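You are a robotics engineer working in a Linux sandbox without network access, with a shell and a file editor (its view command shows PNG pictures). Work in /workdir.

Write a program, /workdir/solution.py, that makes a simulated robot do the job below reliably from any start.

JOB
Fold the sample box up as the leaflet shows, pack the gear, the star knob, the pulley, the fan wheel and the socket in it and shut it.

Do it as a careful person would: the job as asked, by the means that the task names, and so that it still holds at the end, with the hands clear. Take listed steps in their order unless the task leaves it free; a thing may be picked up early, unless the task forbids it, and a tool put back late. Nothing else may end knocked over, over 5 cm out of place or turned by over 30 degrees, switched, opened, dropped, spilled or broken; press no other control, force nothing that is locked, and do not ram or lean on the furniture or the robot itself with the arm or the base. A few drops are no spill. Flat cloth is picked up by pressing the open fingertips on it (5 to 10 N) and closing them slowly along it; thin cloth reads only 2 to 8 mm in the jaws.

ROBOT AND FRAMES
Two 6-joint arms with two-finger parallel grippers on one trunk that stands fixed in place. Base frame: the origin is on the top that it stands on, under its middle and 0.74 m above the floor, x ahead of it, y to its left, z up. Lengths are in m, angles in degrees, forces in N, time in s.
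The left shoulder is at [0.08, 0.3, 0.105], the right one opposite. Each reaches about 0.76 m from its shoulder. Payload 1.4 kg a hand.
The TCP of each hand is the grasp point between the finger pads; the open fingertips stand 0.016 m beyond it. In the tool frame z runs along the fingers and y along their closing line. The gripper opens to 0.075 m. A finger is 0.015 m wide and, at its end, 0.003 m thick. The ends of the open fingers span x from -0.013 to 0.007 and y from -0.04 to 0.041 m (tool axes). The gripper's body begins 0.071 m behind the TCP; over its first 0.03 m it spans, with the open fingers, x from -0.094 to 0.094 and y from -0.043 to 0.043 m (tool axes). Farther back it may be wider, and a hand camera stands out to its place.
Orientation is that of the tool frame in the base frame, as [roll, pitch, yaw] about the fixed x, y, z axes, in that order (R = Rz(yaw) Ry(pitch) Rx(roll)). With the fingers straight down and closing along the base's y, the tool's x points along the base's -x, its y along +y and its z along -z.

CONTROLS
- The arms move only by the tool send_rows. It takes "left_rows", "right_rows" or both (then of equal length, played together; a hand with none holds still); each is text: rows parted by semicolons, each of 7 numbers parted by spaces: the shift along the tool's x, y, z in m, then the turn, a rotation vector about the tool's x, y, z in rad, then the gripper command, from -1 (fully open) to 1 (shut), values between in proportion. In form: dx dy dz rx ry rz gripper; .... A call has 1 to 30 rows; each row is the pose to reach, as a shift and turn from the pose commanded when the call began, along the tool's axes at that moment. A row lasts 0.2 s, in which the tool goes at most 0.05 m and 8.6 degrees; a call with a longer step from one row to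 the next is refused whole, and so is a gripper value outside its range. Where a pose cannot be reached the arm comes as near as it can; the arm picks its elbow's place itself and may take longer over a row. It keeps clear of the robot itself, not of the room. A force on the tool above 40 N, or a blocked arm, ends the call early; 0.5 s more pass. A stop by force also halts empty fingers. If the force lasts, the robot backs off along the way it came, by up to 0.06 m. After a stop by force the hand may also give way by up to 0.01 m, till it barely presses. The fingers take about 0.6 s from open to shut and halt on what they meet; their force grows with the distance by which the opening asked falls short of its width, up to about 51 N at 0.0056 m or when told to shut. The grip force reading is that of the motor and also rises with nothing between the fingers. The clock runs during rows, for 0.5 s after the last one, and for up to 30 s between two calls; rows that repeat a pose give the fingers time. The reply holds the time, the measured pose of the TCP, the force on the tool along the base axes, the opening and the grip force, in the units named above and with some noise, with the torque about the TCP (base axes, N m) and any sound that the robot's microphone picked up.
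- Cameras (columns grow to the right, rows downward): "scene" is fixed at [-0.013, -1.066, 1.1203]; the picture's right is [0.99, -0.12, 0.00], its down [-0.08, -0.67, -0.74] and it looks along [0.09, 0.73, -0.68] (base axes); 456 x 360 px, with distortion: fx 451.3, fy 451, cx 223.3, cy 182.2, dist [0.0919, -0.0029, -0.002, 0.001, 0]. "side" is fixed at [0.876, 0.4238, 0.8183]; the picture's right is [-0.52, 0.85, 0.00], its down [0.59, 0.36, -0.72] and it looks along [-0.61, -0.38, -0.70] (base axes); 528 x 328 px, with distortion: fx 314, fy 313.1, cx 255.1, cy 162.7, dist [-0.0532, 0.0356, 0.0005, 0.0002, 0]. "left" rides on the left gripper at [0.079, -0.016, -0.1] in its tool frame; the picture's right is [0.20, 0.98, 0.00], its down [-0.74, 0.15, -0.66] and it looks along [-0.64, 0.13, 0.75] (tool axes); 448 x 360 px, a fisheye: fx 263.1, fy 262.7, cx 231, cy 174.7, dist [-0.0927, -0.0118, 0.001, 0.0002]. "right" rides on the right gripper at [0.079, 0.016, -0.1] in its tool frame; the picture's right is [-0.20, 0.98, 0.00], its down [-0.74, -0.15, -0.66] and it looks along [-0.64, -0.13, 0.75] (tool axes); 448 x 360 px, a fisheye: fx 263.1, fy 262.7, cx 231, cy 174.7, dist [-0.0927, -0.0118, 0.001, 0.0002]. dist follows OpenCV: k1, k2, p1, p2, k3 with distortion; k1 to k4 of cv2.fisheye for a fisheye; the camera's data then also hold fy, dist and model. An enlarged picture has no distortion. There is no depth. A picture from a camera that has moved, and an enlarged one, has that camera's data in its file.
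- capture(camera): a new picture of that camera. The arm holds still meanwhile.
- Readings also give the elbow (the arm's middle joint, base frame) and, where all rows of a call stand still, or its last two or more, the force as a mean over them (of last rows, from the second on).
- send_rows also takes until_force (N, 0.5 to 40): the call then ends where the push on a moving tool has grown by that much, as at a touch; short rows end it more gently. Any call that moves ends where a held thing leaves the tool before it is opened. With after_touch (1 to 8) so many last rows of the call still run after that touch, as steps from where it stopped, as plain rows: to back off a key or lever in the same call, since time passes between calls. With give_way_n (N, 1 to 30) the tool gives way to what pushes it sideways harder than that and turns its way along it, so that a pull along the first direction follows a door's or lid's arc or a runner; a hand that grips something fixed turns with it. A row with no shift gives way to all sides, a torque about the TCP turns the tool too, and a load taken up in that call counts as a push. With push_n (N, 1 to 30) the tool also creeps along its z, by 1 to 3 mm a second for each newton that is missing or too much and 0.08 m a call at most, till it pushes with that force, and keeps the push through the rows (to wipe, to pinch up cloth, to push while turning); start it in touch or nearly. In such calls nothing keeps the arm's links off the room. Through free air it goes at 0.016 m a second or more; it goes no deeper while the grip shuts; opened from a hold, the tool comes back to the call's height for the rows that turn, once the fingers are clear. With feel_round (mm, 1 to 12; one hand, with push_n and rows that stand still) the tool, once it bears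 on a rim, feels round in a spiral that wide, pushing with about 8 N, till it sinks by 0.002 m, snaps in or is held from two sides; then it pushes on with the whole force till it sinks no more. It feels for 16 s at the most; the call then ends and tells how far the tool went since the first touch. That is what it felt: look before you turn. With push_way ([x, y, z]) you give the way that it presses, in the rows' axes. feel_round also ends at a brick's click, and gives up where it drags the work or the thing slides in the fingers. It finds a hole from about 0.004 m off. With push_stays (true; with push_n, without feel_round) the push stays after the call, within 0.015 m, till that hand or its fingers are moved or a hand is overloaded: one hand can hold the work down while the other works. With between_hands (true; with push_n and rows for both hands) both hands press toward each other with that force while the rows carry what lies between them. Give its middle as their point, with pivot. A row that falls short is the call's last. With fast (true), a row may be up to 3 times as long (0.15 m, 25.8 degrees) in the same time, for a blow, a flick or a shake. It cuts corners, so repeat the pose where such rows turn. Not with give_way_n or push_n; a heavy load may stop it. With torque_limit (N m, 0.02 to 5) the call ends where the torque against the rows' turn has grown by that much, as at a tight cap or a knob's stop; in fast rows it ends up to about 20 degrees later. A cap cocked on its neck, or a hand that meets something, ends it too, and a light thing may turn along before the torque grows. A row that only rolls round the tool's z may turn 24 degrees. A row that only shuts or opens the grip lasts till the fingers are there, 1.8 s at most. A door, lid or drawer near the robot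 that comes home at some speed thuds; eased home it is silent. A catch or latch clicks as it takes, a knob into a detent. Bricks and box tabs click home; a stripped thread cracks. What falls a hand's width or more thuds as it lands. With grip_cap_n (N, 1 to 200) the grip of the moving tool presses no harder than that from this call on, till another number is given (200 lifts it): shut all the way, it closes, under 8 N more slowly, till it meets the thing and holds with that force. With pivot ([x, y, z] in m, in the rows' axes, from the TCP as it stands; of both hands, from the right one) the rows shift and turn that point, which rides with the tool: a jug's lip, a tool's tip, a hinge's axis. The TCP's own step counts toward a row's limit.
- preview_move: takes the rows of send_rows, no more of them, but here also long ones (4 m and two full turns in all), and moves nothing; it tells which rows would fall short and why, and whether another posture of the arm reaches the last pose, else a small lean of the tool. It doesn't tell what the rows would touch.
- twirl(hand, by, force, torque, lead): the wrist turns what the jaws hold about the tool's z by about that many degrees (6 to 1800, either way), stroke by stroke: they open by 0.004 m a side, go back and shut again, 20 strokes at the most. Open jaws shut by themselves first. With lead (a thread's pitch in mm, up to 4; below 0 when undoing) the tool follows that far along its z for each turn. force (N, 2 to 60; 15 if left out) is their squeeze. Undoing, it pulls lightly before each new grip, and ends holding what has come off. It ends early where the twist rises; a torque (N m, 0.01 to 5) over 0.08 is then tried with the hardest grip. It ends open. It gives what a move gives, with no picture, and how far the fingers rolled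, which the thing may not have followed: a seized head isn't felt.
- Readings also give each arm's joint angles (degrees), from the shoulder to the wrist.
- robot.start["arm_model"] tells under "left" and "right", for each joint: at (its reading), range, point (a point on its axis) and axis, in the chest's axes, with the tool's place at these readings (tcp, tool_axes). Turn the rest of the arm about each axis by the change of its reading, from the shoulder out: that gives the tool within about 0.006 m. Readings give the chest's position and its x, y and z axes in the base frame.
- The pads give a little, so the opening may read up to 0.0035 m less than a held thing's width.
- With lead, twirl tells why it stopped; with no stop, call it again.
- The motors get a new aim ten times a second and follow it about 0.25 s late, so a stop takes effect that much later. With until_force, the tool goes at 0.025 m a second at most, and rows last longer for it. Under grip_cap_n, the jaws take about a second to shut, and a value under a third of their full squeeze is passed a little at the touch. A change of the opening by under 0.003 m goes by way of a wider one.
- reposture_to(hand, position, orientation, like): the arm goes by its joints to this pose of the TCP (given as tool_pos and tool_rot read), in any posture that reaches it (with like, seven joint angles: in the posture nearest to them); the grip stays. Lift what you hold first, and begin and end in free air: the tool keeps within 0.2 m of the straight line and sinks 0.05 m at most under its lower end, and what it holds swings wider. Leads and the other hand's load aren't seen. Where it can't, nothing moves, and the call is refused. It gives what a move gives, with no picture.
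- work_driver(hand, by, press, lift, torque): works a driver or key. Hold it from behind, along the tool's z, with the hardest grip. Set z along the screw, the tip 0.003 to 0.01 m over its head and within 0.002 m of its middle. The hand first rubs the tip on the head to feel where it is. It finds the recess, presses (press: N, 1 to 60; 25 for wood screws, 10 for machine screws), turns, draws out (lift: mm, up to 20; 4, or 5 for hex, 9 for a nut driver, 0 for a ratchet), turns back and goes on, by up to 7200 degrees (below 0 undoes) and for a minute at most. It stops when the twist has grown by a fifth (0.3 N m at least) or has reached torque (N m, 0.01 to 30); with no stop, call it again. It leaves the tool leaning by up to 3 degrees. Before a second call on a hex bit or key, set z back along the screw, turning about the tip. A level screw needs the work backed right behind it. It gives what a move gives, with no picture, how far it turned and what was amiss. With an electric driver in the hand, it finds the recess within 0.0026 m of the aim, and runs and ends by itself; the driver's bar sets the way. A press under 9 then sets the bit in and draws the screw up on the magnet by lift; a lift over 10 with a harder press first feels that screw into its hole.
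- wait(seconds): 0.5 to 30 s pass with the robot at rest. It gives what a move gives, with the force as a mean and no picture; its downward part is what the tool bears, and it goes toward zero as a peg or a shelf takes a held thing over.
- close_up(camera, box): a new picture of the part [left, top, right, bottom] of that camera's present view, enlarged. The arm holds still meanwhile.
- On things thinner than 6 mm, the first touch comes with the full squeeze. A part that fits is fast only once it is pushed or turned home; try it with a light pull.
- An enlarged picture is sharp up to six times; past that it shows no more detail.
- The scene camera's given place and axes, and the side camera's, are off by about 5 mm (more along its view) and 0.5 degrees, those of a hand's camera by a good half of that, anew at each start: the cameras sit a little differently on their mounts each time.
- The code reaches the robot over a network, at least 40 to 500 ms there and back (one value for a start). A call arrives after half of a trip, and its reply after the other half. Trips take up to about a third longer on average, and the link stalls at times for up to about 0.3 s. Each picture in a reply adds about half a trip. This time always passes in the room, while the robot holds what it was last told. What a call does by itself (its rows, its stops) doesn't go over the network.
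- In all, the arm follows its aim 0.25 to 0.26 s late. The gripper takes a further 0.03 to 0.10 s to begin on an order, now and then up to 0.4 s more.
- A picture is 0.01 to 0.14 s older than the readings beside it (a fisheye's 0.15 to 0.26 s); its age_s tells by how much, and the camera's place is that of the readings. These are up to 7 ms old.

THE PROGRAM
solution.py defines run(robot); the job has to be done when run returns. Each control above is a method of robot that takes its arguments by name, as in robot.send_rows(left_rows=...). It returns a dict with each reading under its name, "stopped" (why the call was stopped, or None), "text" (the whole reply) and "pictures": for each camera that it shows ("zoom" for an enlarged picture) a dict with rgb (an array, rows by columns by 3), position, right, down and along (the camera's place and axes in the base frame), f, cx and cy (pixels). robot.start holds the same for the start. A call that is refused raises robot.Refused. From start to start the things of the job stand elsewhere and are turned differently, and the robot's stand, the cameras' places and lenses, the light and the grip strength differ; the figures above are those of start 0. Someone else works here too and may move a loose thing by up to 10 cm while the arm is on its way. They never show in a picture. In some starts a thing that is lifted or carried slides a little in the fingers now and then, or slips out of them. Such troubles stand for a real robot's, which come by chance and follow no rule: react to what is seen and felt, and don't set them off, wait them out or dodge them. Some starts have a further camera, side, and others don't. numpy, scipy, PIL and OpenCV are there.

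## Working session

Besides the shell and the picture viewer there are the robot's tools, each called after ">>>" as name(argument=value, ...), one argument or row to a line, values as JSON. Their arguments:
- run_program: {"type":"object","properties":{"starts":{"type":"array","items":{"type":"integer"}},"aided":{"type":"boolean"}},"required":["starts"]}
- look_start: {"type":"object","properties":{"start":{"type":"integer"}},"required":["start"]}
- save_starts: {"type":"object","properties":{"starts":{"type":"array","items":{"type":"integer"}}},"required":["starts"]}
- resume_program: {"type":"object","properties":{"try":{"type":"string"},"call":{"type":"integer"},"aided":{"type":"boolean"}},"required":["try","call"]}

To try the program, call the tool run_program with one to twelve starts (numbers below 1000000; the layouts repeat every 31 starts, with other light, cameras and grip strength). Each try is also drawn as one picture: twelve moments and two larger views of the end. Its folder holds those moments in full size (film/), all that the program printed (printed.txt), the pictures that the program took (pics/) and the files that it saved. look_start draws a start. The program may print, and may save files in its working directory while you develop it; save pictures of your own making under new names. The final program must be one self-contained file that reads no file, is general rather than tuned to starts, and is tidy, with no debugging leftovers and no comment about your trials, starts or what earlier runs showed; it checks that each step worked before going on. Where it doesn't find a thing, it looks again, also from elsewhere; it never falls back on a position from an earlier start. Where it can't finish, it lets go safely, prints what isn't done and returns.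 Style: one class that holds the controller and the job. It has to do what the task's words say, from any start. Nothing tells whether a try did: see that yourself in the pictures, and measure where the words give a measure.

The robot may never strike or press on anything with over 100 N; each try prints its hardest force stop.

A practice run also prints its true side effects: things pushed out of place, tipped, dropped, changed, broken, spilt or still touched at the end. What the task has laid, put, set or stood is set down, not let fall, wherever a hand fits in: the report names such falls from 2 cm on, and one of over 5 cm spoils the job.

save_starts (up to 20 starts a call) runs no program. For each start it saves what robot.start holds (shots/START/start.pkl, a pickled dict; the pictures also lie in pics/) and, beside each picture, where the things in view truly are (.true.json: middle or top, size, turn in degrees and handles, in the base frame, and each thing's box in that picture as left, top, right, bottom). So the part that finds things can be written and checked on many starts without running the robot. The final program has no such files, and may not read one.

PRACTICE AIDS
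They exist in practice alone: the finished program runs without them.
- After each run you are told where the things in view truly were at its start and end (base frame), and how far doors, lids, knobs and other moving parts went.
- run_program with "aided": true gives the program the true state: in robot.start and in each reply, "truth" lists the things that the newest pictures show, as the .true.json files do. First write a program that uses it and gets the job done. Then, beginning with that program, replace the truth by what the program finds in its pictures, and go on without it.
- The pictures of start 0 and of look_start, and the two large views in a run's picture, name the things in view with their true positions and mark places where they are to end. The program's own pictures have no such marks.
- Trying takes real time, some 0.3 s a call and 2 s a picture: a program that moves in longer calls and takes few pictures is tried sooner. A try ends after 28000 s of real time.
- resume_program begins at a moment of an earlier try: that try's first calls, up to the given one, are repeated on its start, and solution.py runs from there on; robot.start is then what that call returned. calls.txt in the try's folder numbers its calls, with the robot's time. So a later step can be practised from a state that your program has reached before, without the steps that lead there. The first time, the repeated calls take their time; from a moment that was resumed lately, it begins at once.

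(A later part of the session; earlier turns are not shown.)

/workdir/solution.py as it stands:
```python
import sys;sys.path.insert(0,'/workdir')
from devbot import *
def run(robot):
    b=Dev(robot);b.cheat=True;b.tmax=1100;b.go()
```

```bash
cd /workdir; sed -i 's/b.cheat=True/b.cheat=False/' solution.py; cat solution.py; cat src/c_ctl.py
```

```text
import sys;sys.path.insert(0,'/workdir')
from devbot import *
def run(robot):
    b=Dev(robot);b.cheat=False;b.tmax=1100;b.go()


# ---------------------------------------------------------------- the controller and the job

Way = namedtuple('Way', 'pose width force', defaults=(0.0, np.zeros(3)))
Option = namedtuple('Option', 'cost hand ways choice')
Rated = namedtuple('Rated', 'merit option balls')
Plan = namedtuple('Plan', 'merit work hold result mishaps', defaults=((),))
Task = namedtuple('Task', 'what step done')

HOVER = 70.0
CARRY_GRIP = 22
WORK_MIDDLE = np.array([300.0, -10, 0])


def moved(way, d):
    return way._replace(pose=shifted(way.pose, d))


def astride(rear_tip, lean, width, force, side, slant, along):
    """A way with the jaws closing in the box's long section, given by the fingertip nearer to the lid."""
    fingers, slant = leaning(90, lean), slant * np.interp(abs(lean), [0, 40], [0.5, 1])
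    middle = rear_tip - leaning(90, lean + 90) * width / 2 - fingers * 6 * abs(sin(slant)) + X * along
    return Way(tool(middle, fingers * cos(slant) + X * sin(slant), side * X), width, force)


class Trouble(Exception):
    """A step could not be done."""


class BoxPacker:
    def __init__(self, robot):
        self.robot = robot
        self.reading = robot.start
        self.arms = dict(NOMINAL)
        self.first_postures = {hand: self.joints(hand) for hand in HANDS}
        self.commanded = {hand: self.read_pose(hand) for hand in HANDS}
        self.aim = {hand: Way(self.read_pose(hand), self.width(hand)) for hand in HANDS}
        self.holder = None
        self.box = np.eye(4)
        self.folds = dict(FLAT)
        self.outward, self.edge = X, np.inf
        self.board = None
        self.parts = {}
        self.load = None
        self.clicks = 0
        self.locked = set()
        self.whim = 0.0
        self.dice = np.random.default_rng(0)
        self.lenses = robot.start['pictures']
        self.greys = {camera: grey_of(picture['rgb']) for camera, picture in self.lenses.items()}
        self.fixed = [camera for camera in self.lenses if camera not in HANDS]
        self.mounts = {camera: camera_pose(picture) for camera, picture in self.lenses.items()}
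        self.mounts.update({hand: inv(self.read_pose(hand)) @ self.mounts[hand] for hand in HANDS})

    # ------------------------------------------------------------ readings

    def read_pose(self, hand):
        roll, pitch, yaw = np.radians(self.reading[f'{hand}_tool_rot'])
        R = spin(2, yaw) @ spin(1, pitch) @ spin(0, roll)
        return pose(R, np.multiply(self.reading[f'{hand}_tool_pos'], 1000)) @ inv(TIP_TO_TCP)

    def joints(self, hand):
        return inverse(NOMINAL[hand], self.read_pose(hand))

    def balls(self, hand):
        return ball_centres(self.arms[hand], self.joints(hand))

    def tip(self, hand):
        """Where the fingertips truly are, in the box frame."""
        return inv(self.box) @ forward(self.arms[hand], self.joints(hand))

    def width(self, hand):
        return self.reading[f'{hand}_width'] * 1000

    def call(self, control, **arguments):
        reply = getattr(self.robot, control)(**arguments)
        if 'left_tool_pos' in reply:
            self.reading = reply
        self.clicks += str(reply.get('heard')).count('click')
        return reply

    # ------------------------------------------------------------ moving

    def send(self, hand, rows, **options):
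        """Plays rows of (joint angles, width). A stop leaves both hands commanded to where they stand."""
        while rows:
            origin, text = inv(self.commanded[hand] @ TIP_TO_TCP), []
            for q, width in rows[:30]:
                goal = forward(NOMINAL[hand], q)
                step = origin @ goal @ TIP_TO_TCP
                numbers = [*step[:3, 3] / 1000, *to_rotvec(step[:3, :3]), np.clip(1 - 2 * width / OPEN, -1, 1)]
                text.append(' '.join(f'{n:.6f}' for n in numbers))
            reply = self.call('send_rows', **{f'{hand}_rows': ';'.join(text)}, **options)
            stop, short = reply['stopped'] or '', any(key.startswith(f'{hand} hand out of reach') for key in reply)
            self.commanded[hand] = self.read_pose(hand) if stop or short else goal
            if stop:
                self.commanded[OTHER[hand]] = self.read_pose(OTHER[hand])
                if self.aim[OTHER[hand]].force.any():
                    self.follow(OTHER[hand], [self.aimed(OTHER[hand])])
            if 'left the tool' in stop and not self.load and not short:
                rows = rows[int((re.findall(r'row (\d+)', stop) or [30])[0]) - 1:]
            elif stop or short:
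                self.aim[hand] = Way(forward(self.arms[hand], self.joints(hand)), width)
                if 'until_force' in options:
                    return
                raise Trouble(f'the {hand} arm was stopped: {stop or "out of reach"}')
            else:
                rows = rows[30:]

    def follow(self, hand, ways, speed=20, turn=6.5, dwell=1, **options):
        """Takes the fingertips straight from way to way (box frame), aiming past by what the joints give."""
        rows, last = [], self.aim[hand]
        for way in ways:
            way = Way(self.box @ way.pose, way.width, self.box[:3, :3] @ way.force)
            length, angle = apart(last.pose @ TIP_TO_TCP, way.pose @ TIP_TO_TCP)
            count = int(max(length / speed, angle / turn, np.linalg.norm(way.force - last.force) / 3)) + 1
            for t in np.arange(1, count + 1) / count:
                q = inverse(self.arms[hand], blend(last.pose, way.pose, t))
                q = q + give(self.arms[hand], q, last.force + t * (way.force - last.force))
                if joint_room(q) < -0.02:
                    raise Trouble(f'the {hand} arm cannot reach')
                rows.append((q, last.width + t * (way.width - last.width)))
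            last = way
        self.aim[hand] = last
        self.send(hand, rows + rows[-1:] * dwell, **options)

    def aimed(self, hand):
        """The way that a hand was last sent to, in the box frame."""
        aim = self.aim[hand]
        return Way(inv(self.box) @ aim.pose, aim.width, aim.force @ self.box[:3, :3])

    def trim(self, hand, most=4.0):
        """Pushes harder or less hard, by a few newtons at most, till the fingertips are where they were sent."""
        way = self.aimed(hand)
        push, q = unit(way.force), self.joints(hand)
        gives = (inv(self.box) @ forward(self.arms[hand], q + give(self.arms[hand], q, self.box[:3, :3] @ push)) - self.tip(hand))[:3, 3] @ push
        extra = 0.0
        for _ in range(3):
            lag = (way.pose - self.tip(hand))[:3, 3] @ push
            if abs(lag) < 1.2 or abs(extra) >= most:
                break
            extra = np.clip(extra + lag / gives, -most, most)
            self.follow(hand, [way._replace(force=way.force + extra * push)])
        return 1 + extra / np.linalg.norm(way.force)

    def grip(self, hand, width, force=200, dwell=3):
        self.aim[hand] = self.aim[hand]._replace(width=width)
        self.follow(hand, [self.aimed(hand)], dwell=dwell, grip_cap_n=force)

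    def obstacles(self, without=(), folds=None, move=np.eye(4)):
        """Points on the card that stands off the table, on the parts and on the robot's post, in the base frame."""
        poses = panel_poses({**self.folds, **(folds or {})})
        points = np.vstack([apply(self.box @ move @ poses[name], DOTS[name]) for name in PANELS if name not in without])
        tops = [part.place + 18 * heading(a) + PART_HEIGHT * Z for name, part in self.parts.items()
                if name not in without and name != self.load for a in range(0, 360, 45)]
        return np.vstack([points[points[:, 2] > 6], *tops, POST])

    def comfort(self, hand, q, width, points):
        """For each posture in q (n, 6): 1 if it has room all round, below 0 if it is impossible. Also its balls."""
        balls = ball_centres(self.arms[hand], q)
        low = balls[..., 2] - RADII
        hands, width = forward(self.arms[hand], q), np.broadcast_to(width, len(q))
        post = np.c_[np.hypot(balls[..., 0], balls[..., 1]) - RADII - np.where(low < 120, 55, 30),
                     np.hypot(hands[:, 0, 3], hands[:, 1, 3]) - width / 2 - 65]
        table = np.maximum(low, balls @ self.outward - RADII - self.edge)[:, BALLS[:, 0] > 0]
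        score = np.min([(joint_room(q) - 0.03) / 0.15, post.min(1) / 25, table.min(1) / 15,
                        (own_gap(balls) - 28) / 25], 0)
        open_ones = np.flatnonzero(score > 0)
        for some in np.array_split(open_ones, len(open_ones) // 100 + 1) if len(open_ones) else ():
            fingers = hand_gap(hands[some], width[some], points) - CARD / 2
            arm = (cdist(balls[some].reshape(-1, 3), points).min(1).reshape(len(some), -1) - RADII).min(1)
            score[some] = np.min([score[some], fingers / 8, arm / 15], 0)
        return np.minimum(score, 1), balls

    def route(self, hand, goal, width):
        """Joint angles along a free way to the goal angles, straight or over one more posture, or None."""
        start, points = inverse(self.arms[hand], self.aim[hand].pose), self.obstacles()
        width = max(width, self.width(hand))
        others = self.balls(OTHER[hand])
        detours = sorted(product((0, -20, 20), (0, -12, -25, -40), (0, -15, -30, 15), (0, -25), (0,), (0,)), key=np.linalg.norm)
        best, best_score = None, 0
        for detour in detours:
            via = (start + goal) / 2 + np.radians(detour)
            q = np.vstack([np.linspace(start, via, 9), np.linspace(via, goal, 9)[1:]])
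            score, balls = self.comfort(hand, q, width, points)
            tips = forward(self.arms[hand], q)[:, :3, 3]
            if self.load:
                score = np.minimum(score, (cdist(tips + 12 * Z, points).min(1) - 24) / 12)
            score = np.min([score, (ball_gap(balls, others) - 6) / 25, (tips[:, 2] - 12 - width / 5) / 30], 0)
            ends = np.clip(np.interp(range(17), [0, 4, 12, 16], [score[0], 1, 1, score[-1]]), 0.01, 1)
            score = ((score + 0.01 - np.minimum(score[[0, -1]].min(), 0)) / ends).min()
            if score > best_score:
                best, best_score = (start, via, goal), score
            if score > 0.7:
                break
        return best

    def travel(self, hand, goal, width):
        """Swings the arm by its joints to a fingertip pose (base frame), clear of everything known."""
        q = inverse(self.arms[hand], goal)
        stops = self.route(hand, q, width)
        if stops is None:
            raise Trouble(f'no free way for the {hand} arm')
        rows = []
        for a, b in zip(stops, stops[1:]):
            path = forward(self.arms[hand], np.linspace(a, b, 13)) @ TIP_TO_TCP
            steps = np.array([apart(A, B) for A, B in zip(path, path[1:])])
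            rows += [(q, width) for q in np.linspace(a, b, int(12 * (steps / (44, 7.8)).max()) + 2)[1:]]
        self.aim[hand] = Way(goal, width)
        self.send(hand, rows + rows[-1:], grip_cap_n=CARRY_GRIP if self.load else 200)
        if apart(self.commanded[hand], self.read_pose(hand))[0] > 4:
            self.note(f'RESYNC {apart(self.commanded[hand], self.read_pose(hand))}')
            self.commanded[hand] = self.read_pose(hand)
            self.send(hand, rows[-1:] * 2)

    def parking(self, hand):
        return tool((330, 370 * SIGN[hand], 140), leaning(15 * SIGN[hand], 20), -X)

    def park(self, hand):
        if hand == self.holder:
            self.let_go()
        if apart(self.aim[hand].pose, self.parking(hand))[0] > 5:
            self.travel(hand, self.parking(hand), 0)

    # ------------------------------------------------------------ choosing hands and postures

    def rate(self, options, scenes):
        """The possible options, best first. scenes gives the obstacles for each way; the last one serves for the rest."""
        rated = []
        for hand in HANDS:
            own = [option for option in options if option.hand == hand]
            if not own:
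                continue
            q = inverse(self.arms[hand], self.box @ np.array([[way.pose for way in option.ways] for option in own]))
            score = np.where(joint_room(q).min(1) > 0, 1.0, -1.0)
            for k in range(q.shape[1]):
                left = np.flatnonzero(score > 0)
                widths = [own[i].ways[k].width for i in left]
                score[left] = np.minimum(score[left], self.comfort(hand, q[left, k], widths, scenes[min(k, len(scenes) - 1)])[0])
            merit = score - [option.cost for option in own] + self.whim * self.dice.uniform(-1, 1, len(own))
            rated += [Rated(merit[i], own[i], ball_centres(self.arms[hand], q[i])) for i in np.flatnonzero(score > 0)]
        return sorted(rated, key=lambda r: -r.merit)

    def paired(self, work, partners, result):
        """The plan with the best pair of a rated way to work and a rated posture of the other arm."""
        best, best_merit = None, -np.inf
        for worker in work[:60]:
            free = [p for p in partners if p.option.hand != worker.option.hand][:150]
            if not free or worker.merit + free[0].merit <= best_merit:
                continue
            gaps = ball_gap(np.array([p.balls for p in free]), worker.balls).min(1)
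            for partner, gap in zip(free, gaps):
                merit = worker.merit + partner.merit - max(0, 35 - gap) / 20
                if gap > 10 and merit > best_merit:
                    best, best_merit = Plan(min(worker.merit, partner.merit + 0.2), worker.option, partner.option, result), merit
        if best is None:
            raise Trouble('no posture was found for the arms')
        return best

    def clear_away(self, hand, option):
        """Parks a hand if it is near where the other one is going to be."""
        arm = self.arms[option.hand]
        balls = ball_centres(arm, inverse(arm, self.box @ np.array([way.pose for way in option.ways])))
        if ball_gap(balls, self.balls(hand)).min() < 45:
            self.park(hand)

    def approach(self, hand, way):
        """Travels to a way (box frame); the other arm makes room unless it holds the box."""
        goal = self.box @ way.pose
        if self.holder != OTHER[hand] and self.route(hand, inverse(self.arms[hand], goal), way.width) is None:
            self.park(OTHER[hand])
        self.travel(hand, goal, way.width)

    def alone(self, options, scenes, result):
        """The plan with the best of the options for one hand."""
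        rated = self.rate(options, scenes)
        if not rated:
            raise Trouble('no posture was found for the arm')
        return Plan(rated[0].merit, rated[0].option, None, result)

    def with_holder(self, options, scenes, result, spots, stages, leans=(15, 30), towards=(180, 135, 225, 90, 270)):
        """Like alone, but the other hand presses on one of the spots, clear of the folds in stages."""
        holds = []
        for (rank, spot), hand in product(enumerate(spots), HANDS):
            home = bearing(apply(inv(self.box), FOOT[hand])[:2] - spot)
            slants = [(0, 0)] + list(product(towards, leans))
            for (toward, lean), roll in product(slants, (0, 50, -50, 95, -95)):
                down = tool((*spot, CARD), leaning(home + toward, lean), heading(home + roll))
                ways = [Way(shifted(down, HOVER * Z)), Way(down, 0, -18 * Z)]
                holds.append(Option(rank / 30 + lean / 150 + abs(roll) / 2000, hand, ways, (toward, lean, roll)))
        if self.holder and np.hypot(*(self.tip(self.holder)[:2, 3] - spots).T).min() < 25:
            holds.append(Option(-0.3, self.holder, [self.aimed(self.holder)] * 2, 'stay'))
        points = np.vstack([self.obstacles(folds=folds) for folds in [{}] + stages])
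        return self.paired(self.rate(options, scenes), self.rate(holds, [self.obstacles(), points]), result)

    def take_up(self, plan):
        """Sets the holding hand down and brings the working hand to its first way, checking that the box has stayed."""
        work, hold, planned = plan.work, plan.hold, self.box

        def arrive(option):
            self.approach(option.hand, option.ways[0])
            self.look()
            if np.abs(apply(inv(planned) @ self.box, PANELS['floor'].outline) - PANELS['floor'].outline).max() > 14:
                raise Trouble('the box has been moved')

        if hold is None:
            self.let_go()
            self.clear_away(OTHER[work.hand], work)
        elif hold.choice != 'stay':
            self.let_go()
            self.clear_away(work.hand, hold)
            arrive(hold)
            down = hold.ways[1]
            self.holder = hold.hand
            self.follow(hold.hand, [Way(shifted(down.pose, height * Z)) for height in (6, 5, 0)] + [down])
        arrive(work)

    def let_go(self):
        """Lifts the hand that holds the box down."""
        if self.holder:
            hand, self.holder = self.holder, None
            down = self.aimed(hand).pose
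            self.follow(hand, [Way(down), Way(shifted(down, HOVER * Z))], dwell=0)

    def back_off(self):
        """Takes both hands out of the work, from wherever they are."""
        for hand in sorted(HANDS, key=lambda hand: hand == self.holder):
            if hand == self.holder:
                self.let_go()
                continue
            here, width = self.tip(hand), min(OPEN, self.width(hand) + 10) * (self.width(hand) > 1)
            if here[2, 3] > 60 and hand_gap((self.box @ here)[None], width, self.obstacles())[0] > 10:
                continue
            for back in (35, 15, 0):
                out = here @ pose(p=-back * Z)
                up = shifted(out, max(10, HOVER - out[2, 3]) * Z)
                if joint_room(inverse(self.arms[hand], self.box @ np.array([out, up]))).min() > 0:
                    self.aim[hand] = self.aim[hand]._replace(width=width)
                    self.follow(hand, [Way(T, width) for T in (here, here, out, up)], speed=12)
                    break
        self.load = None
```

```bash
cd /workdir; cat src/e_fold.py
```

```text
    # ------------------------------------------------------------ folding
    # A step first yields its plan, without moving. Resumed with the hands in place, it does the work.

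    def prise(self, name):
        """Lifts a flat panel's edge: one finger presses the card down, the other one nips the edge and rolls up."""
        p = PANELS[name]
        across = cross(p.out, Z)

        def jaws(roll, width, side, along, press=0, shut=False):
            anchor = p.hinge + across * along + p.out * (reach_of(name) - 70) + Z * CARD / 2
            middle = anchor + (p.out * cos(roll) + Z * sin(roll)) * width / 2
            return Way(tool(middle, p.out * sin(roll) - Z * cos(roll), side * across), 0 if shut else width, -press * Z)

        def raised(way, height):
            return way._replace(pose=shifted(way.pose, height * Z))

        options = [Option((28 - top) / 20 + abs(along) / 200, hand,
                          [raised(jaws(0, OPEN, side, along), HOVER), jaws(-3, OPEN, side, along), jaws(top, OPEN, side, along)],
                          (side, along, top))
                   for hand, side, along, top in product(HANDS, (1, -1), (0, 25, -25), (28, 22))]
        plan = self.alone(options, [self.obstacles(family(name))], {name: 23.0})
        yield plan
        hand, (side, along, top) = plan.work.hand, plan.work.choice
        self.follow(hand, [raised(jaws(-3.5, OPEN, side, along), 8)])
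        for roll, press, shrink in [(13, 20, 3)] + [(top, 28, 9)] * 3:
            self.follow(hand, [raised(jaws(-3.5, OPEN, side, along), 3)], dwell=0)
            self.follow(hand, [raised(jaws(-3.5, OPEN, side, along), 1), raised(jaws(-3.5, OPEN, side, along, 20), 1)], speed=5, dwell=0)
            self.aim[hand] = self.aim[hand]._replace(width=0)
            self.follow(hand, [raised(jaws(-3.3, 70, side, along, 20, True), 0.6)], dwell=4, grip_cap_n=11 if roll == top else 13)
            width = self.width(hand)
            self.follow(hand, [jaws(roll / 2, width - shrink / 3, side, along, press, True),
                               jaws(roll, width - shrink, side, along, press, True)], turn=4, dwell=0)
            self.note(f'nip {width:.1f} {self.width(hand):.1f} {self.reading[hand + "_grasp_force"]}')
            held, slack = self.reading[f'{hand}_grasp_force'] > 3, min(self.width(hand) + 7, OPEN)
            self.aim[hand] = self.aim[hand]._replace(width=slack)
            self.follow(hand, [jaws(roll, slack, side, along, press), raised(jaws(roll, slack, side, along), 3)]
                        + [raised(jaws(roll, OPEN, side, along), 4)] * 2, dwell=0)
            if roll == top and held:
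                break
        self.follow(hand, [raised(jaws(top / 2, OPEN, side, along), 30), plan.work.ways[0]], grip_cap_n=200)

    def push_over(self, name, top, seconds):
        """Folds a lifted panel past upright with one fingertip, so that it stays up when let go."""
        p = PANELS[name]
        across, far, start = cross(p.out, Z), reach_of(name), self.folds[name]
        overlap = np.clip(far * sin(start) - 4, 4, 10)

        def finger(angle, side, lean, slant, along, gap=0, load=1):
            def ray(a):
                return p.out * cos(a) + Z * sin(a)
            contact = max(angle, 99 - lean)
            spot = p.hinge + far * ray(angle) + CARD / 2 * ray(angle - 90) - overlap * ray(contact) + (2 + gap) * ray(contact - 90)
            force = crease_moment(name, max(angle, 90)) / (far - overlap) * ray(max(angle, 90) + 90)
            fingers = -ray(90 - lean) * cos(slant) + across * sin(slant)
            return Way(tool(spot + across * along, fingers, side * across), 0, load * force)

        def above(way):
            return Way(shifted(way.pose, (HOVER - way.pose[2, 3]) * Z))

        options = []
        for grasp in product((1, -1), (12, 24, 2), (0, 18, -18), (0, 22, -22)):
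            first = finger(start, *grasp, 10)
            cost = abs(grasp[1] - 12) / 100 + abs(grasp[2]) / 120 + abs(grasp[3]) / 300
            options += [Option(cost, hand, [above(first), first, finger(80, *grasp), finger(top, *grasp)], grasp) for hand in HANDS]
        middle = np.array([0, 195 if p.parent == 'lid' else 0, 0])
        spots = [(middle - p.out * back + across * along)[:2] for back, along in ((40, 0), (40, 30), (40, -30), (20, 35), (20, -35))]
        rest = sprung_back(top)
        plan = self.with_holder(options, [self.obstacles(family(name))], {name: rest}, spots, [{name: 90}, {name: top}])
        yield plan
        hand, grasp = plan.work.hand, plan.work.choice
        self.follow(hand, [finger(start, *grasp, 10, 0)], dwell=0)
        self.follow(hand, [finger(start, *grasp, 0, 0)] + [finger(a, *grasp) for a in np.linspace(start, 95, 9)])
        load = self.trim(hand)
        if top > 95:
            self.follow(hand, [finger(a, *grasp, 0, load) for a in np.linspace(95, top, 9)[1:]])
            self.trim(hand)
        self.note('over', hand)
        self.call('wait', seconds=seconds)
        self.follow(hand, [finger(a, *grasp, 3, 0) for a in np.linspace(top, rest - 20, 6)] + [above(finger(rest - 20, *grasp, 8))])

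    def stand_up(self, name, top, seconds):
        return self.prise(name) if self.folds[name] < LIFTED else self.push_over(name, top, seconds)

    def fold_ear(self, name, top, seconds=3):
        """Swings an ear inward, past square, with the edge of the shut fingers."""
        p = PANELS[name]
        swing = np.sign(p.hinge[0] * p.hinge[1])
        start, free, poses = max(0, self.folds[name] - 6), sprung_back(top) - 12, {}

        def finger(angle, turn, share, lead, slant, gap=0, load=1):
            if angle not in poses:
                side = self.folds[p.parent] - 7 * sin(min(angle, 90))
                poses[angle] = panel_poses({**self.folds, p.parent: side, name: angle})[name]
            inward = poses[angle][:3, 2]
            lean = np.interp(angle, [45, 115], [lead, 0])
            T = tool((0, 0, 0), -np.sign(p.hinge[0]) * X * sin(lean) + Y * sin(slant) - Z, heading(turn + swing * share * angle))
            thickness = (apply(T, FINGER_CORNERS) @ inward).max()
            spot = apply(poses[angle], p.hinge * (0.89, 1, 1) + 38 * p.out - (CARD / 2 + thickness + gap) * Z)
            return Way(shifted(T, spot), 0, load * inward * crease_moment(name, angle) / 38)

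        def above(way):
            return Way(shifted(way.pose, (HOVER + 8 - way.pose[2, 3]) * Z))

        options = []
        for grasp in product(range(0, 360, 30), (0, 0.5, 1), (28, 18), (0, 15, -15)):
            ways = [finger(start, *grasp, 12)] + [finger(max(a, start), *grasp) for a in (30, 60, min(top - 20, 100), top)]
            blunt = sum(max(0, -way.pose[:3, 0] @ unit(way.force)) * weight for way, weight in zip(ways, (3, 3, 2, 1, 1)))
            cost = blunt / 12 + (28 - grasp[2]) / 40 + abs(grasp[3]) / 100
            options += [Option(cost, hand, [above(ways[0])] + ways + [above(finger(free, *grasp, 5))], grasp) for hand in HANDS]
        spots = [(-np.sign(p.hinge[0]) * x, y) for x, y in ((45, 35), (45, 55), (20, 50), (50, 20))]
        plan = self.with_holder(options, [self.obstacles([name])], {name: sprung_back(top + 6)}, spots, [{name: 100}])
        yield plan
        hand, grasp = plan.work.hand, plan.work.choice
        poses.clear()
        self.follow(hand, [finger(start, *grasp, 12, 0)] + [finger(a, *grasp) for a in np.linspace(start, top, 16)])
        self.note('over', hand)
        self.call('wait', seconds=seconds)
        self.follow(hand, [finger(a, *grasp, 3, 0) for a in np.linspace(top, free, 6)] + [above(finger(free, *grasp, 5))])

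    def slide(self, goal):
        """Takes the box by a wall that stands, lowers the tray if it is tilted and slides it to a pose on the table."""
        walls = [name for name in ('left side', 'right side', 'front wall') if self.folds[name] > 65]
        move, tilt, level = inv(self.box) @ goal, self.folds['floor'], {'floor': 0.0}

        def floor(angle):
            return panel_poses({**self.folds, 'floor': angle})['floor']

        options = []
        for name, along, side, slant, hand in product(walls, (0, 30, -30), (1, -1), (0, 15, -15, 30, -30), HANDS):
            p = PANELS[name]
            across = cross(p.out, Z)
            middle = p.hinge + across * along + 22 * Z + p.out * (33 * cos(self.folds[name]) - 3.3 * (name == 'front wall'))
            grasp = tool(middle, across * sin(slant) - Z * cos(slant), side * across)
            over = grasp @ pose(p=-55 * Z)
            ways = [Way(T, 36) for T in (floor(tilt) @ over, floor(tilt) @ grasp, grasp, move @ grasp, move @ over)]
            options.append(Option(abs(along) / 300 + abs(slant) / 100, hand, ways, (name, along, side, slant)))
        tray = family('left side') + family('right side') + family('front wall')
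        scenes = [self.obstacles(tray + ['floor'])] * 2 + [self.obstacles(tray, level), self.obstacles(tray, level, move)]
        plan = self.alone(options, scenes, {})
        yield plan
        hand, grasp, tilt = plan.work.hand, plan.work.ways[2].pose, self.folds['floor']
        self.follow(hand, [plan.work.ways[0], Way(floor(tilt) @ grasp, 36)])
        self.grip(hand, 0, 25)
        self.note('pinch', hand)
        if self.width(hand) < 0.7:
            raise Trouble('the wall was missed')
        lowering = [Way(floor(angle) @ grasp) for angle in np.arange(tilt, 0, -6)]
        there = inv(self.box) @ goal @ grasp
        self.follow(hand, lowering + [Way(shifted(grasp, 3 * Z)), Way(shifted(there, 3 * Z)), Way(there)], speed=14, turn=4)
        self.parts, self.box, self.folds['floor'] = self.parts_with_box_at(goal), goal, 0.0
        self.grip(hand, 36, dwell=1)
        self.follow(hand, [Way(grasp @ pose(p=-55 * Z), 36)])

    def at_front(self, route, result):
        """The plan for work on the front wall, with the floor held down. route(side, slant, along) gives the ways."""
        options = []
        for grasp in product((1, -1), (0, 15, 30, 40, -15, -30, -40), (0, 20, -20)):
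            options += [Option(abs(grasp[1]) / 150 + abs(grasp[2]) / 200, hand, route(*grasp), grasp) for hand in HANDS]
        scene = self.obstacles(family('front wall') + ['left front ear', 'right front ear'])
        return self.with_holder(options, [scene], result, [(0, 50), (35, 50), (-35, 50)], [], leans=(15, 30, 42))

    def crease_front(self, top=118):
        """Takes the overhanging inner wall between the jaws and bends it up, so that it will roll over later."""
        def bending(lean, hook, *grasp, spare=0):
            inner = np.array([0, -114, 3.5 + spare])
            width = max(9, (inner - PANELS['wall top'].hinge - 48.8 * ray(hook)) @ leaning(90, lean + 90) + 1.5 + spare)
            return astride(inner, lean, width, (spare == 0) * (2.5 * sin(hook) * Y - 4 * Z), *grasp)

        def route(*grasp):
            fork, loose = bending(50, 0, *grasp, spare=7), bending(20, 58, *grasp, spare=4)
            bend = [bending(*stage, *grasp) for stage in ((50, 0), (35, 30), (15, 60), (0, 84), (-15, 104), (90 - top, top))]
            return [moved(fork, 50 * Z - 62 * Y), moved(fork, -62 * Y), fork, *bend,
                    bending(0, 84, *grasp, spare=2), loose, moved(loose, 70 * ray(60))]

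        plan = self.at_front(route, {'wall top': 55.0, 'inner wall': 3.0})
        yield plan
        hand, ways = plan.work.hand, plan.work.ways
        self.follow(hand, ways[1:3], grip_cap_n=25)
        self.follow(hand, ways[3:-3], speed=8)
        self.note('bend', hand)
        self.follow(hand, ways[-3:])

    def raise_front(self):
        """Pushes the overhanging front wall up against the ears."""
        def lifting(wall, *grasp, gap=0):
            contact = max(wall, 45)
            inner = PANELS['front wall'].hinge + 45.2 * ray(wall) - 9 * ray(contact) + (4 + gap) * ray(contact - 90)
            return astride(inner, 45, 0, 5.5 * (gap == 0) * ray(contact + 90), *grasp)

        def route(*grasp):
            near, free = lifting(0, *grasp, gap=10), lifting(42, *grasp, gap=8)
            return ([moved(near, (0, y, z)) for y, z in ((-65, 65), (-55, 25), (-18, 0), (0, 0))]
                    + [lifting(wall, *grasp) for wall in np.linspace(0, 96, 8)] + [free, moved(free, 30 * Z - 45 * Y)])

        plan = self.at_front(route, {'front wall': 48.0})
        yield plan
        hand, ways = plan.work.hand, plan.work.ways
        self.follow(hand, ways[1:4])
        self.follow(hand, ways[4:-2], speed=8)
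        self.trim(hand, 2)
        self.note('lift', hand)
        self.follow(hand, ways[-2:], speed=12)

    def roll_front(self, width=33):
        """One finger holds the front wall upright while the other one rolls the inner wall over. Then its tabs are pressed home."""
        rolled = self.folds['wall top'] + self.folds['inner wall'] > 150

        def jaws(y, z, lean, push, press, *grasp):
            return astride(np.array([0, y, z]) + leaning(90, lean + 90) * width, lean, width, push * Y - press * Z, *grasp)

        def route(*grasp):
            stages = [(-140, 52, 45, 0, 0), (-128, 39, 45, 0, 0), (-92, 39, 45, 2.5, 0), (-78, 39, 45, 6, 0), (-78, 39, 32, 5, 1),
                      (-78, 38, 20, 4, 3), (-78, 37, 8, 3, 4), (-78, 29, 0, 2, 5)]
            return [jaws(*stage, *grasp) for stage in ([(-81, 70, 0, 0, 0)] if rolled else stages) + [(-79, 14, 0, 1, 3), (-79, 6, 0, 0, 0)]]

        plan = self.at_front(route, dict.fromkeys(TRAY, 90.0))
        unrolled = [{'front wall': wall, 'wall top': top, 'inner wall': inner}
                    for wall, top, inner in product((35, 45, 55), (45, 55), (5, 20, 35, 50))]
        yield plan._replace(mishaps=unrolled + [{**plan.result, 'wall top': 72.0, 'inner wall': 106.0}])
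        hand, ways, (side, slant, along), clicks = plan.work.hand, plan.work.ways, plan.work.choice, self.clicks
        if not rolled:
            self.follow(hand, ways[1:4], speed=8, grip_cap_n=25)
            self.note('upright', hand)
            for way in ways[4:-2]:
                self.follow(hand, [way], speed=5, turn=4)
                self.note('roll', hand)
            if self.tip(hand)[2, 3] > ways[-3].pose[2, 3] + 7:
                raise Trouble('the inner wall is caught on the ears')
        self.follow(hand, ways[-2:], speed=6)
        self.note('down', hand)
        self.follow(hand, [Way(shifted(ways[-1].pose, -9 * Y))], dwell=5, grip_cap_n=50)
        self.note('shut', hand)
        self.grip(hand, 30)
        for x in (along, 35, -35):
            press = astride(np.array([0, -72, 48]), 0, 0, -22 * Z, side, slant, x)
            hover = Way(shifted(press.pose, 16 * Z))
            self.follow(hand, [hover._replace(width=self.aim[hand].width), hover, hover])
            self.follow(hand, [Way(press.pose), press], speed=4, dwell=3)
            self.note('press', hand)
            self.follow(hand, [Way(press.pose), Way(shifted(press.pose, 35 * Z))])
            if self.clicks >= clicks + 2:
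                self.locked = set(TRAY)
                return
        raise Trouble('the tabs have not clicked home')

    def fold_back(self, top=92):
        """Holds the back wall down and swings the overhanging tray up against it. The tray stays tilted."""
        def tilted(angle):
            return {'floor': angle, 'back wall': angle}

        def finger(angle, lean, side, slant, along, gap=0):
            contact = max(angle, 90 - lean)
            spot = PANELS['floor'].hinge + 154.5 * ray(angle) - 16 * ray(contact) + (4 + gap) * ray(contact - 90) + along * X
            push = 2.0 * (gap == 0) * ray(contact + 90)
            return Way(tool(spot, leaning(90, lean) * cos(slant) + X * sin(slant), side * X), 0, push)

        options = []
        for grasp in product((62, 52), (1, -1), (0, 15, 30, 42, -15, -30, -42), (0, 25, -25)):
            first = finger(0, *grasp, 10)
            ways = [Way(shifted(first.pose, 45 * Z - 45 * Y)), first] + [finger(a, *grasp) for a in (30, 60, top)]
            cost = (62 - grasp[0]) / 50 + abs(grasp[2]) / 150 + abs(grasp[3]) / 200
            options += [Option(cost, hand, ways, grasp) for hand in HANDS]
        tray = [name for name in PANELS if name not in family('back wall')]
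        plan = self.with_holder(options, [self.obstacles(tray)], tilted(40.0), [(0, 110)], [tilted(70), tilted(top)],
                                leans=(20, 32, 44), towards=(180, 160, 200, 140, 220, 120, 240))
        yield plan
        hand, grasp = plan.work.hand, plan.work.choice
        self.follow(hand, [Way(shifted(plan.work.ways[1].pose, -30 * Y)), Way(plan.work.ways[1].pose)])
        for angles in ((0, 10, 20, 30), (40, 50, 60), (70, 80, top)):
            self.follow(hand, [finger(a, *grasp) for a in angles], speed=14)
            self.note('lift', hand)
        self.call('wait', seconds=4)
        last = finger(35, *grasp, 10)
        self.follow(hand, [finger(a, *grasp, 1) for a in np.linspace(top, 42, 6)] + [last, Way(last.pose @ pose(p=-45 * Z))], speed=14)

    def shut_lid(self):
        """One hand holds the front wall down while the other one pushes the lid over; then the first one tucks the flap in."""
        back, lid, flap = (self.folds[name] for name in ('back wall', 'lid', 'lid flap'))

        def folds(back, lid, flap=flap):
            return {'back wall': back, 'lid': lid, 'lid flap': flap}

        def on(name, y, gap, *angles):
            T = panel_poses({**self.folds, **folds(*angles)})[name]
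            return apply(T, (0, y, -gap)), T[:3, 2]

        def pushing(back, lid, y, width, load, *grasp, gap=0):
            spot, inward = on('lid', y, 2.5 + gap, back, lid)
            return astride(spot + leaning(90, 30) * width, -60, width, load * inward, *grasp)

        def clasping(lid, push, *grasp):
            wall = np.array([0, 78.3, 33])
            span = wall - on('lid', 158, 0.5, 90, lid)[0]
            return astride(wall, np.degrees(np.arctan2(span[2], span[1])), np.linalg.norm(span), -push * Y - 4.5 * sin(lid) * Z, *grasp)

        def tucking(lid, flap, load, *grasp, gap=0):
            spot, inward = on('lid flap', 283, 1.5 + gap, 90, lid, flap)
            return astride(spot, 45, 0, load * (inward - 0.3 * Z), *grasp)

        rising = [(a, lid + 6 * (a - back) / (80 - back)) for a in np.linspace(back, 80, 5)]
        stages = [(back, lid)] * 2 + [rising[2], rising[-1], (88, lid + 6), (90, 40), (90, 68)]

        def rear_route(*grasp):
            first = pushing(back, lid, 240, 0, 0, *grasp, gap=15)
            rise = [pushing(*stage, 240, 0, k / 4, *grasp) for k, stage in enumerate(rising)]
            over = [pushing(84, lid + 6, 200, 0, 1.5, *grasp), pushing(88, lid + 8, 162, 45, 2.4, *grasp), clasping(40, 5, *grasp)]
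            return [Way(first.pose @ pose(p=-40 * Z)), first], rise, over, [clasping(a, 5, *grasp) for a in (54, 68)]

        def front_route(*grasp):
            hold = astride(np.array([0, -72.5, 49.5]), 45, 0, -16 * Z, *grasp)
            first = tucking(68, flap, 0, *grasp, gap=12)
            around = [Way(shifted(hold.pose, d)) for d in (4 * Z, 6 * Z - 45 * Y, 55 * Z - 45 * Y)] + [first]
            tuck = [tucking(*stage, *grasp) for stage in ((68, flap, 0), (69, 85, 3), (69, 108, 6), (71, 124, 8), (76, 122, 8), (81, 116, 7))]
            return [Way(shifted(hold.pose, 30 * Z)), hold], around, tuck, astride(np.array([0, -52, 47]), 25, 0, -4 * Z, *grasp)

        rears, fronts = [], []
        for hand, grasp in product(HANDS, product((1, -1), (0, 15, 30, 42, -15, -30, -42), (0, 25, -25))):
            cost = abs(grasp[1]) / 150 + abs(grasp[2]) / 200
            start, rise, over, clasp = rear_route(*grasp)
            rears.append(Option(cost, hand, start + rise[2::2] + over[1:] + clasp[1:], grasp))
            start, around, tuck, press = front_route(*grasp)
            fronts.append(Option(cost, hand, start + around[2:] + [tuck[-1], press], grasp))
        touched = ['lid', 'back wall', 'lid flap', 'front wall', 'wall top', 'inner wall', 'left front ear', 'right front ear']
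        plan = self.paired(self.rate(rears, [self.obstacles(touched, folds(*stage)) for stage in stages]),
                           self.rate(fronts, [self.obstacles(touched)]), folds(88.0, 92.0, 88.0))
        yield plan
        rear, front = plan.work, plan.hold
        (_, hold), around, tuck, press = front_route(*front.choice)
        start, rise, over, clasp = rear_route(*rear.choice)
        self.follow(rear.hand, start[1:] + rise, speed=14)
        self.note('rise', rear.hand)
        for way in over + clasp:
            self.follow(rear.hand, [way], speed=10)
            self.note('over', rear.hand)
        self.follow(rear.hand, [clasping(68, 0, *rear.choice)])
        self.note('relax', rear.hand)
        self.holder = None
        self.folds.update(folds(90, 68))
        self.follow(front.hand, [Way(hold.pose)] + around, speed=14)
        self.look()
        for way in tuck:
            self.follow(front.hand, [way], speed=8)
            self.note('tuck', front.hand)
        self.follow(rear.hand, [clasping(86, 4, *rear.choice)])
        self.note('clasp', rear.hand)
        self.follow(front.hand, [Way(shifted(tuck[-1].pose, -15 * Y)), Way(shifted(press.pose, 45 * Z - 30 * Y)), Way(shifted(press.pose, 35 * Z))])
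        self.note('free', front.hand)
        self.follow(front.hand, [press], speed=5, dwell=3, until_force=14)
        self.note('press', front.hand)
        self.follow(rear.hand, [Way(self.aimed(rear.hand).pose @ pose(p=-60 * Z), 42)])
        self.follow(front.hand, [Way(shifted(press.pose, 50 * Z))], speed=8)
```

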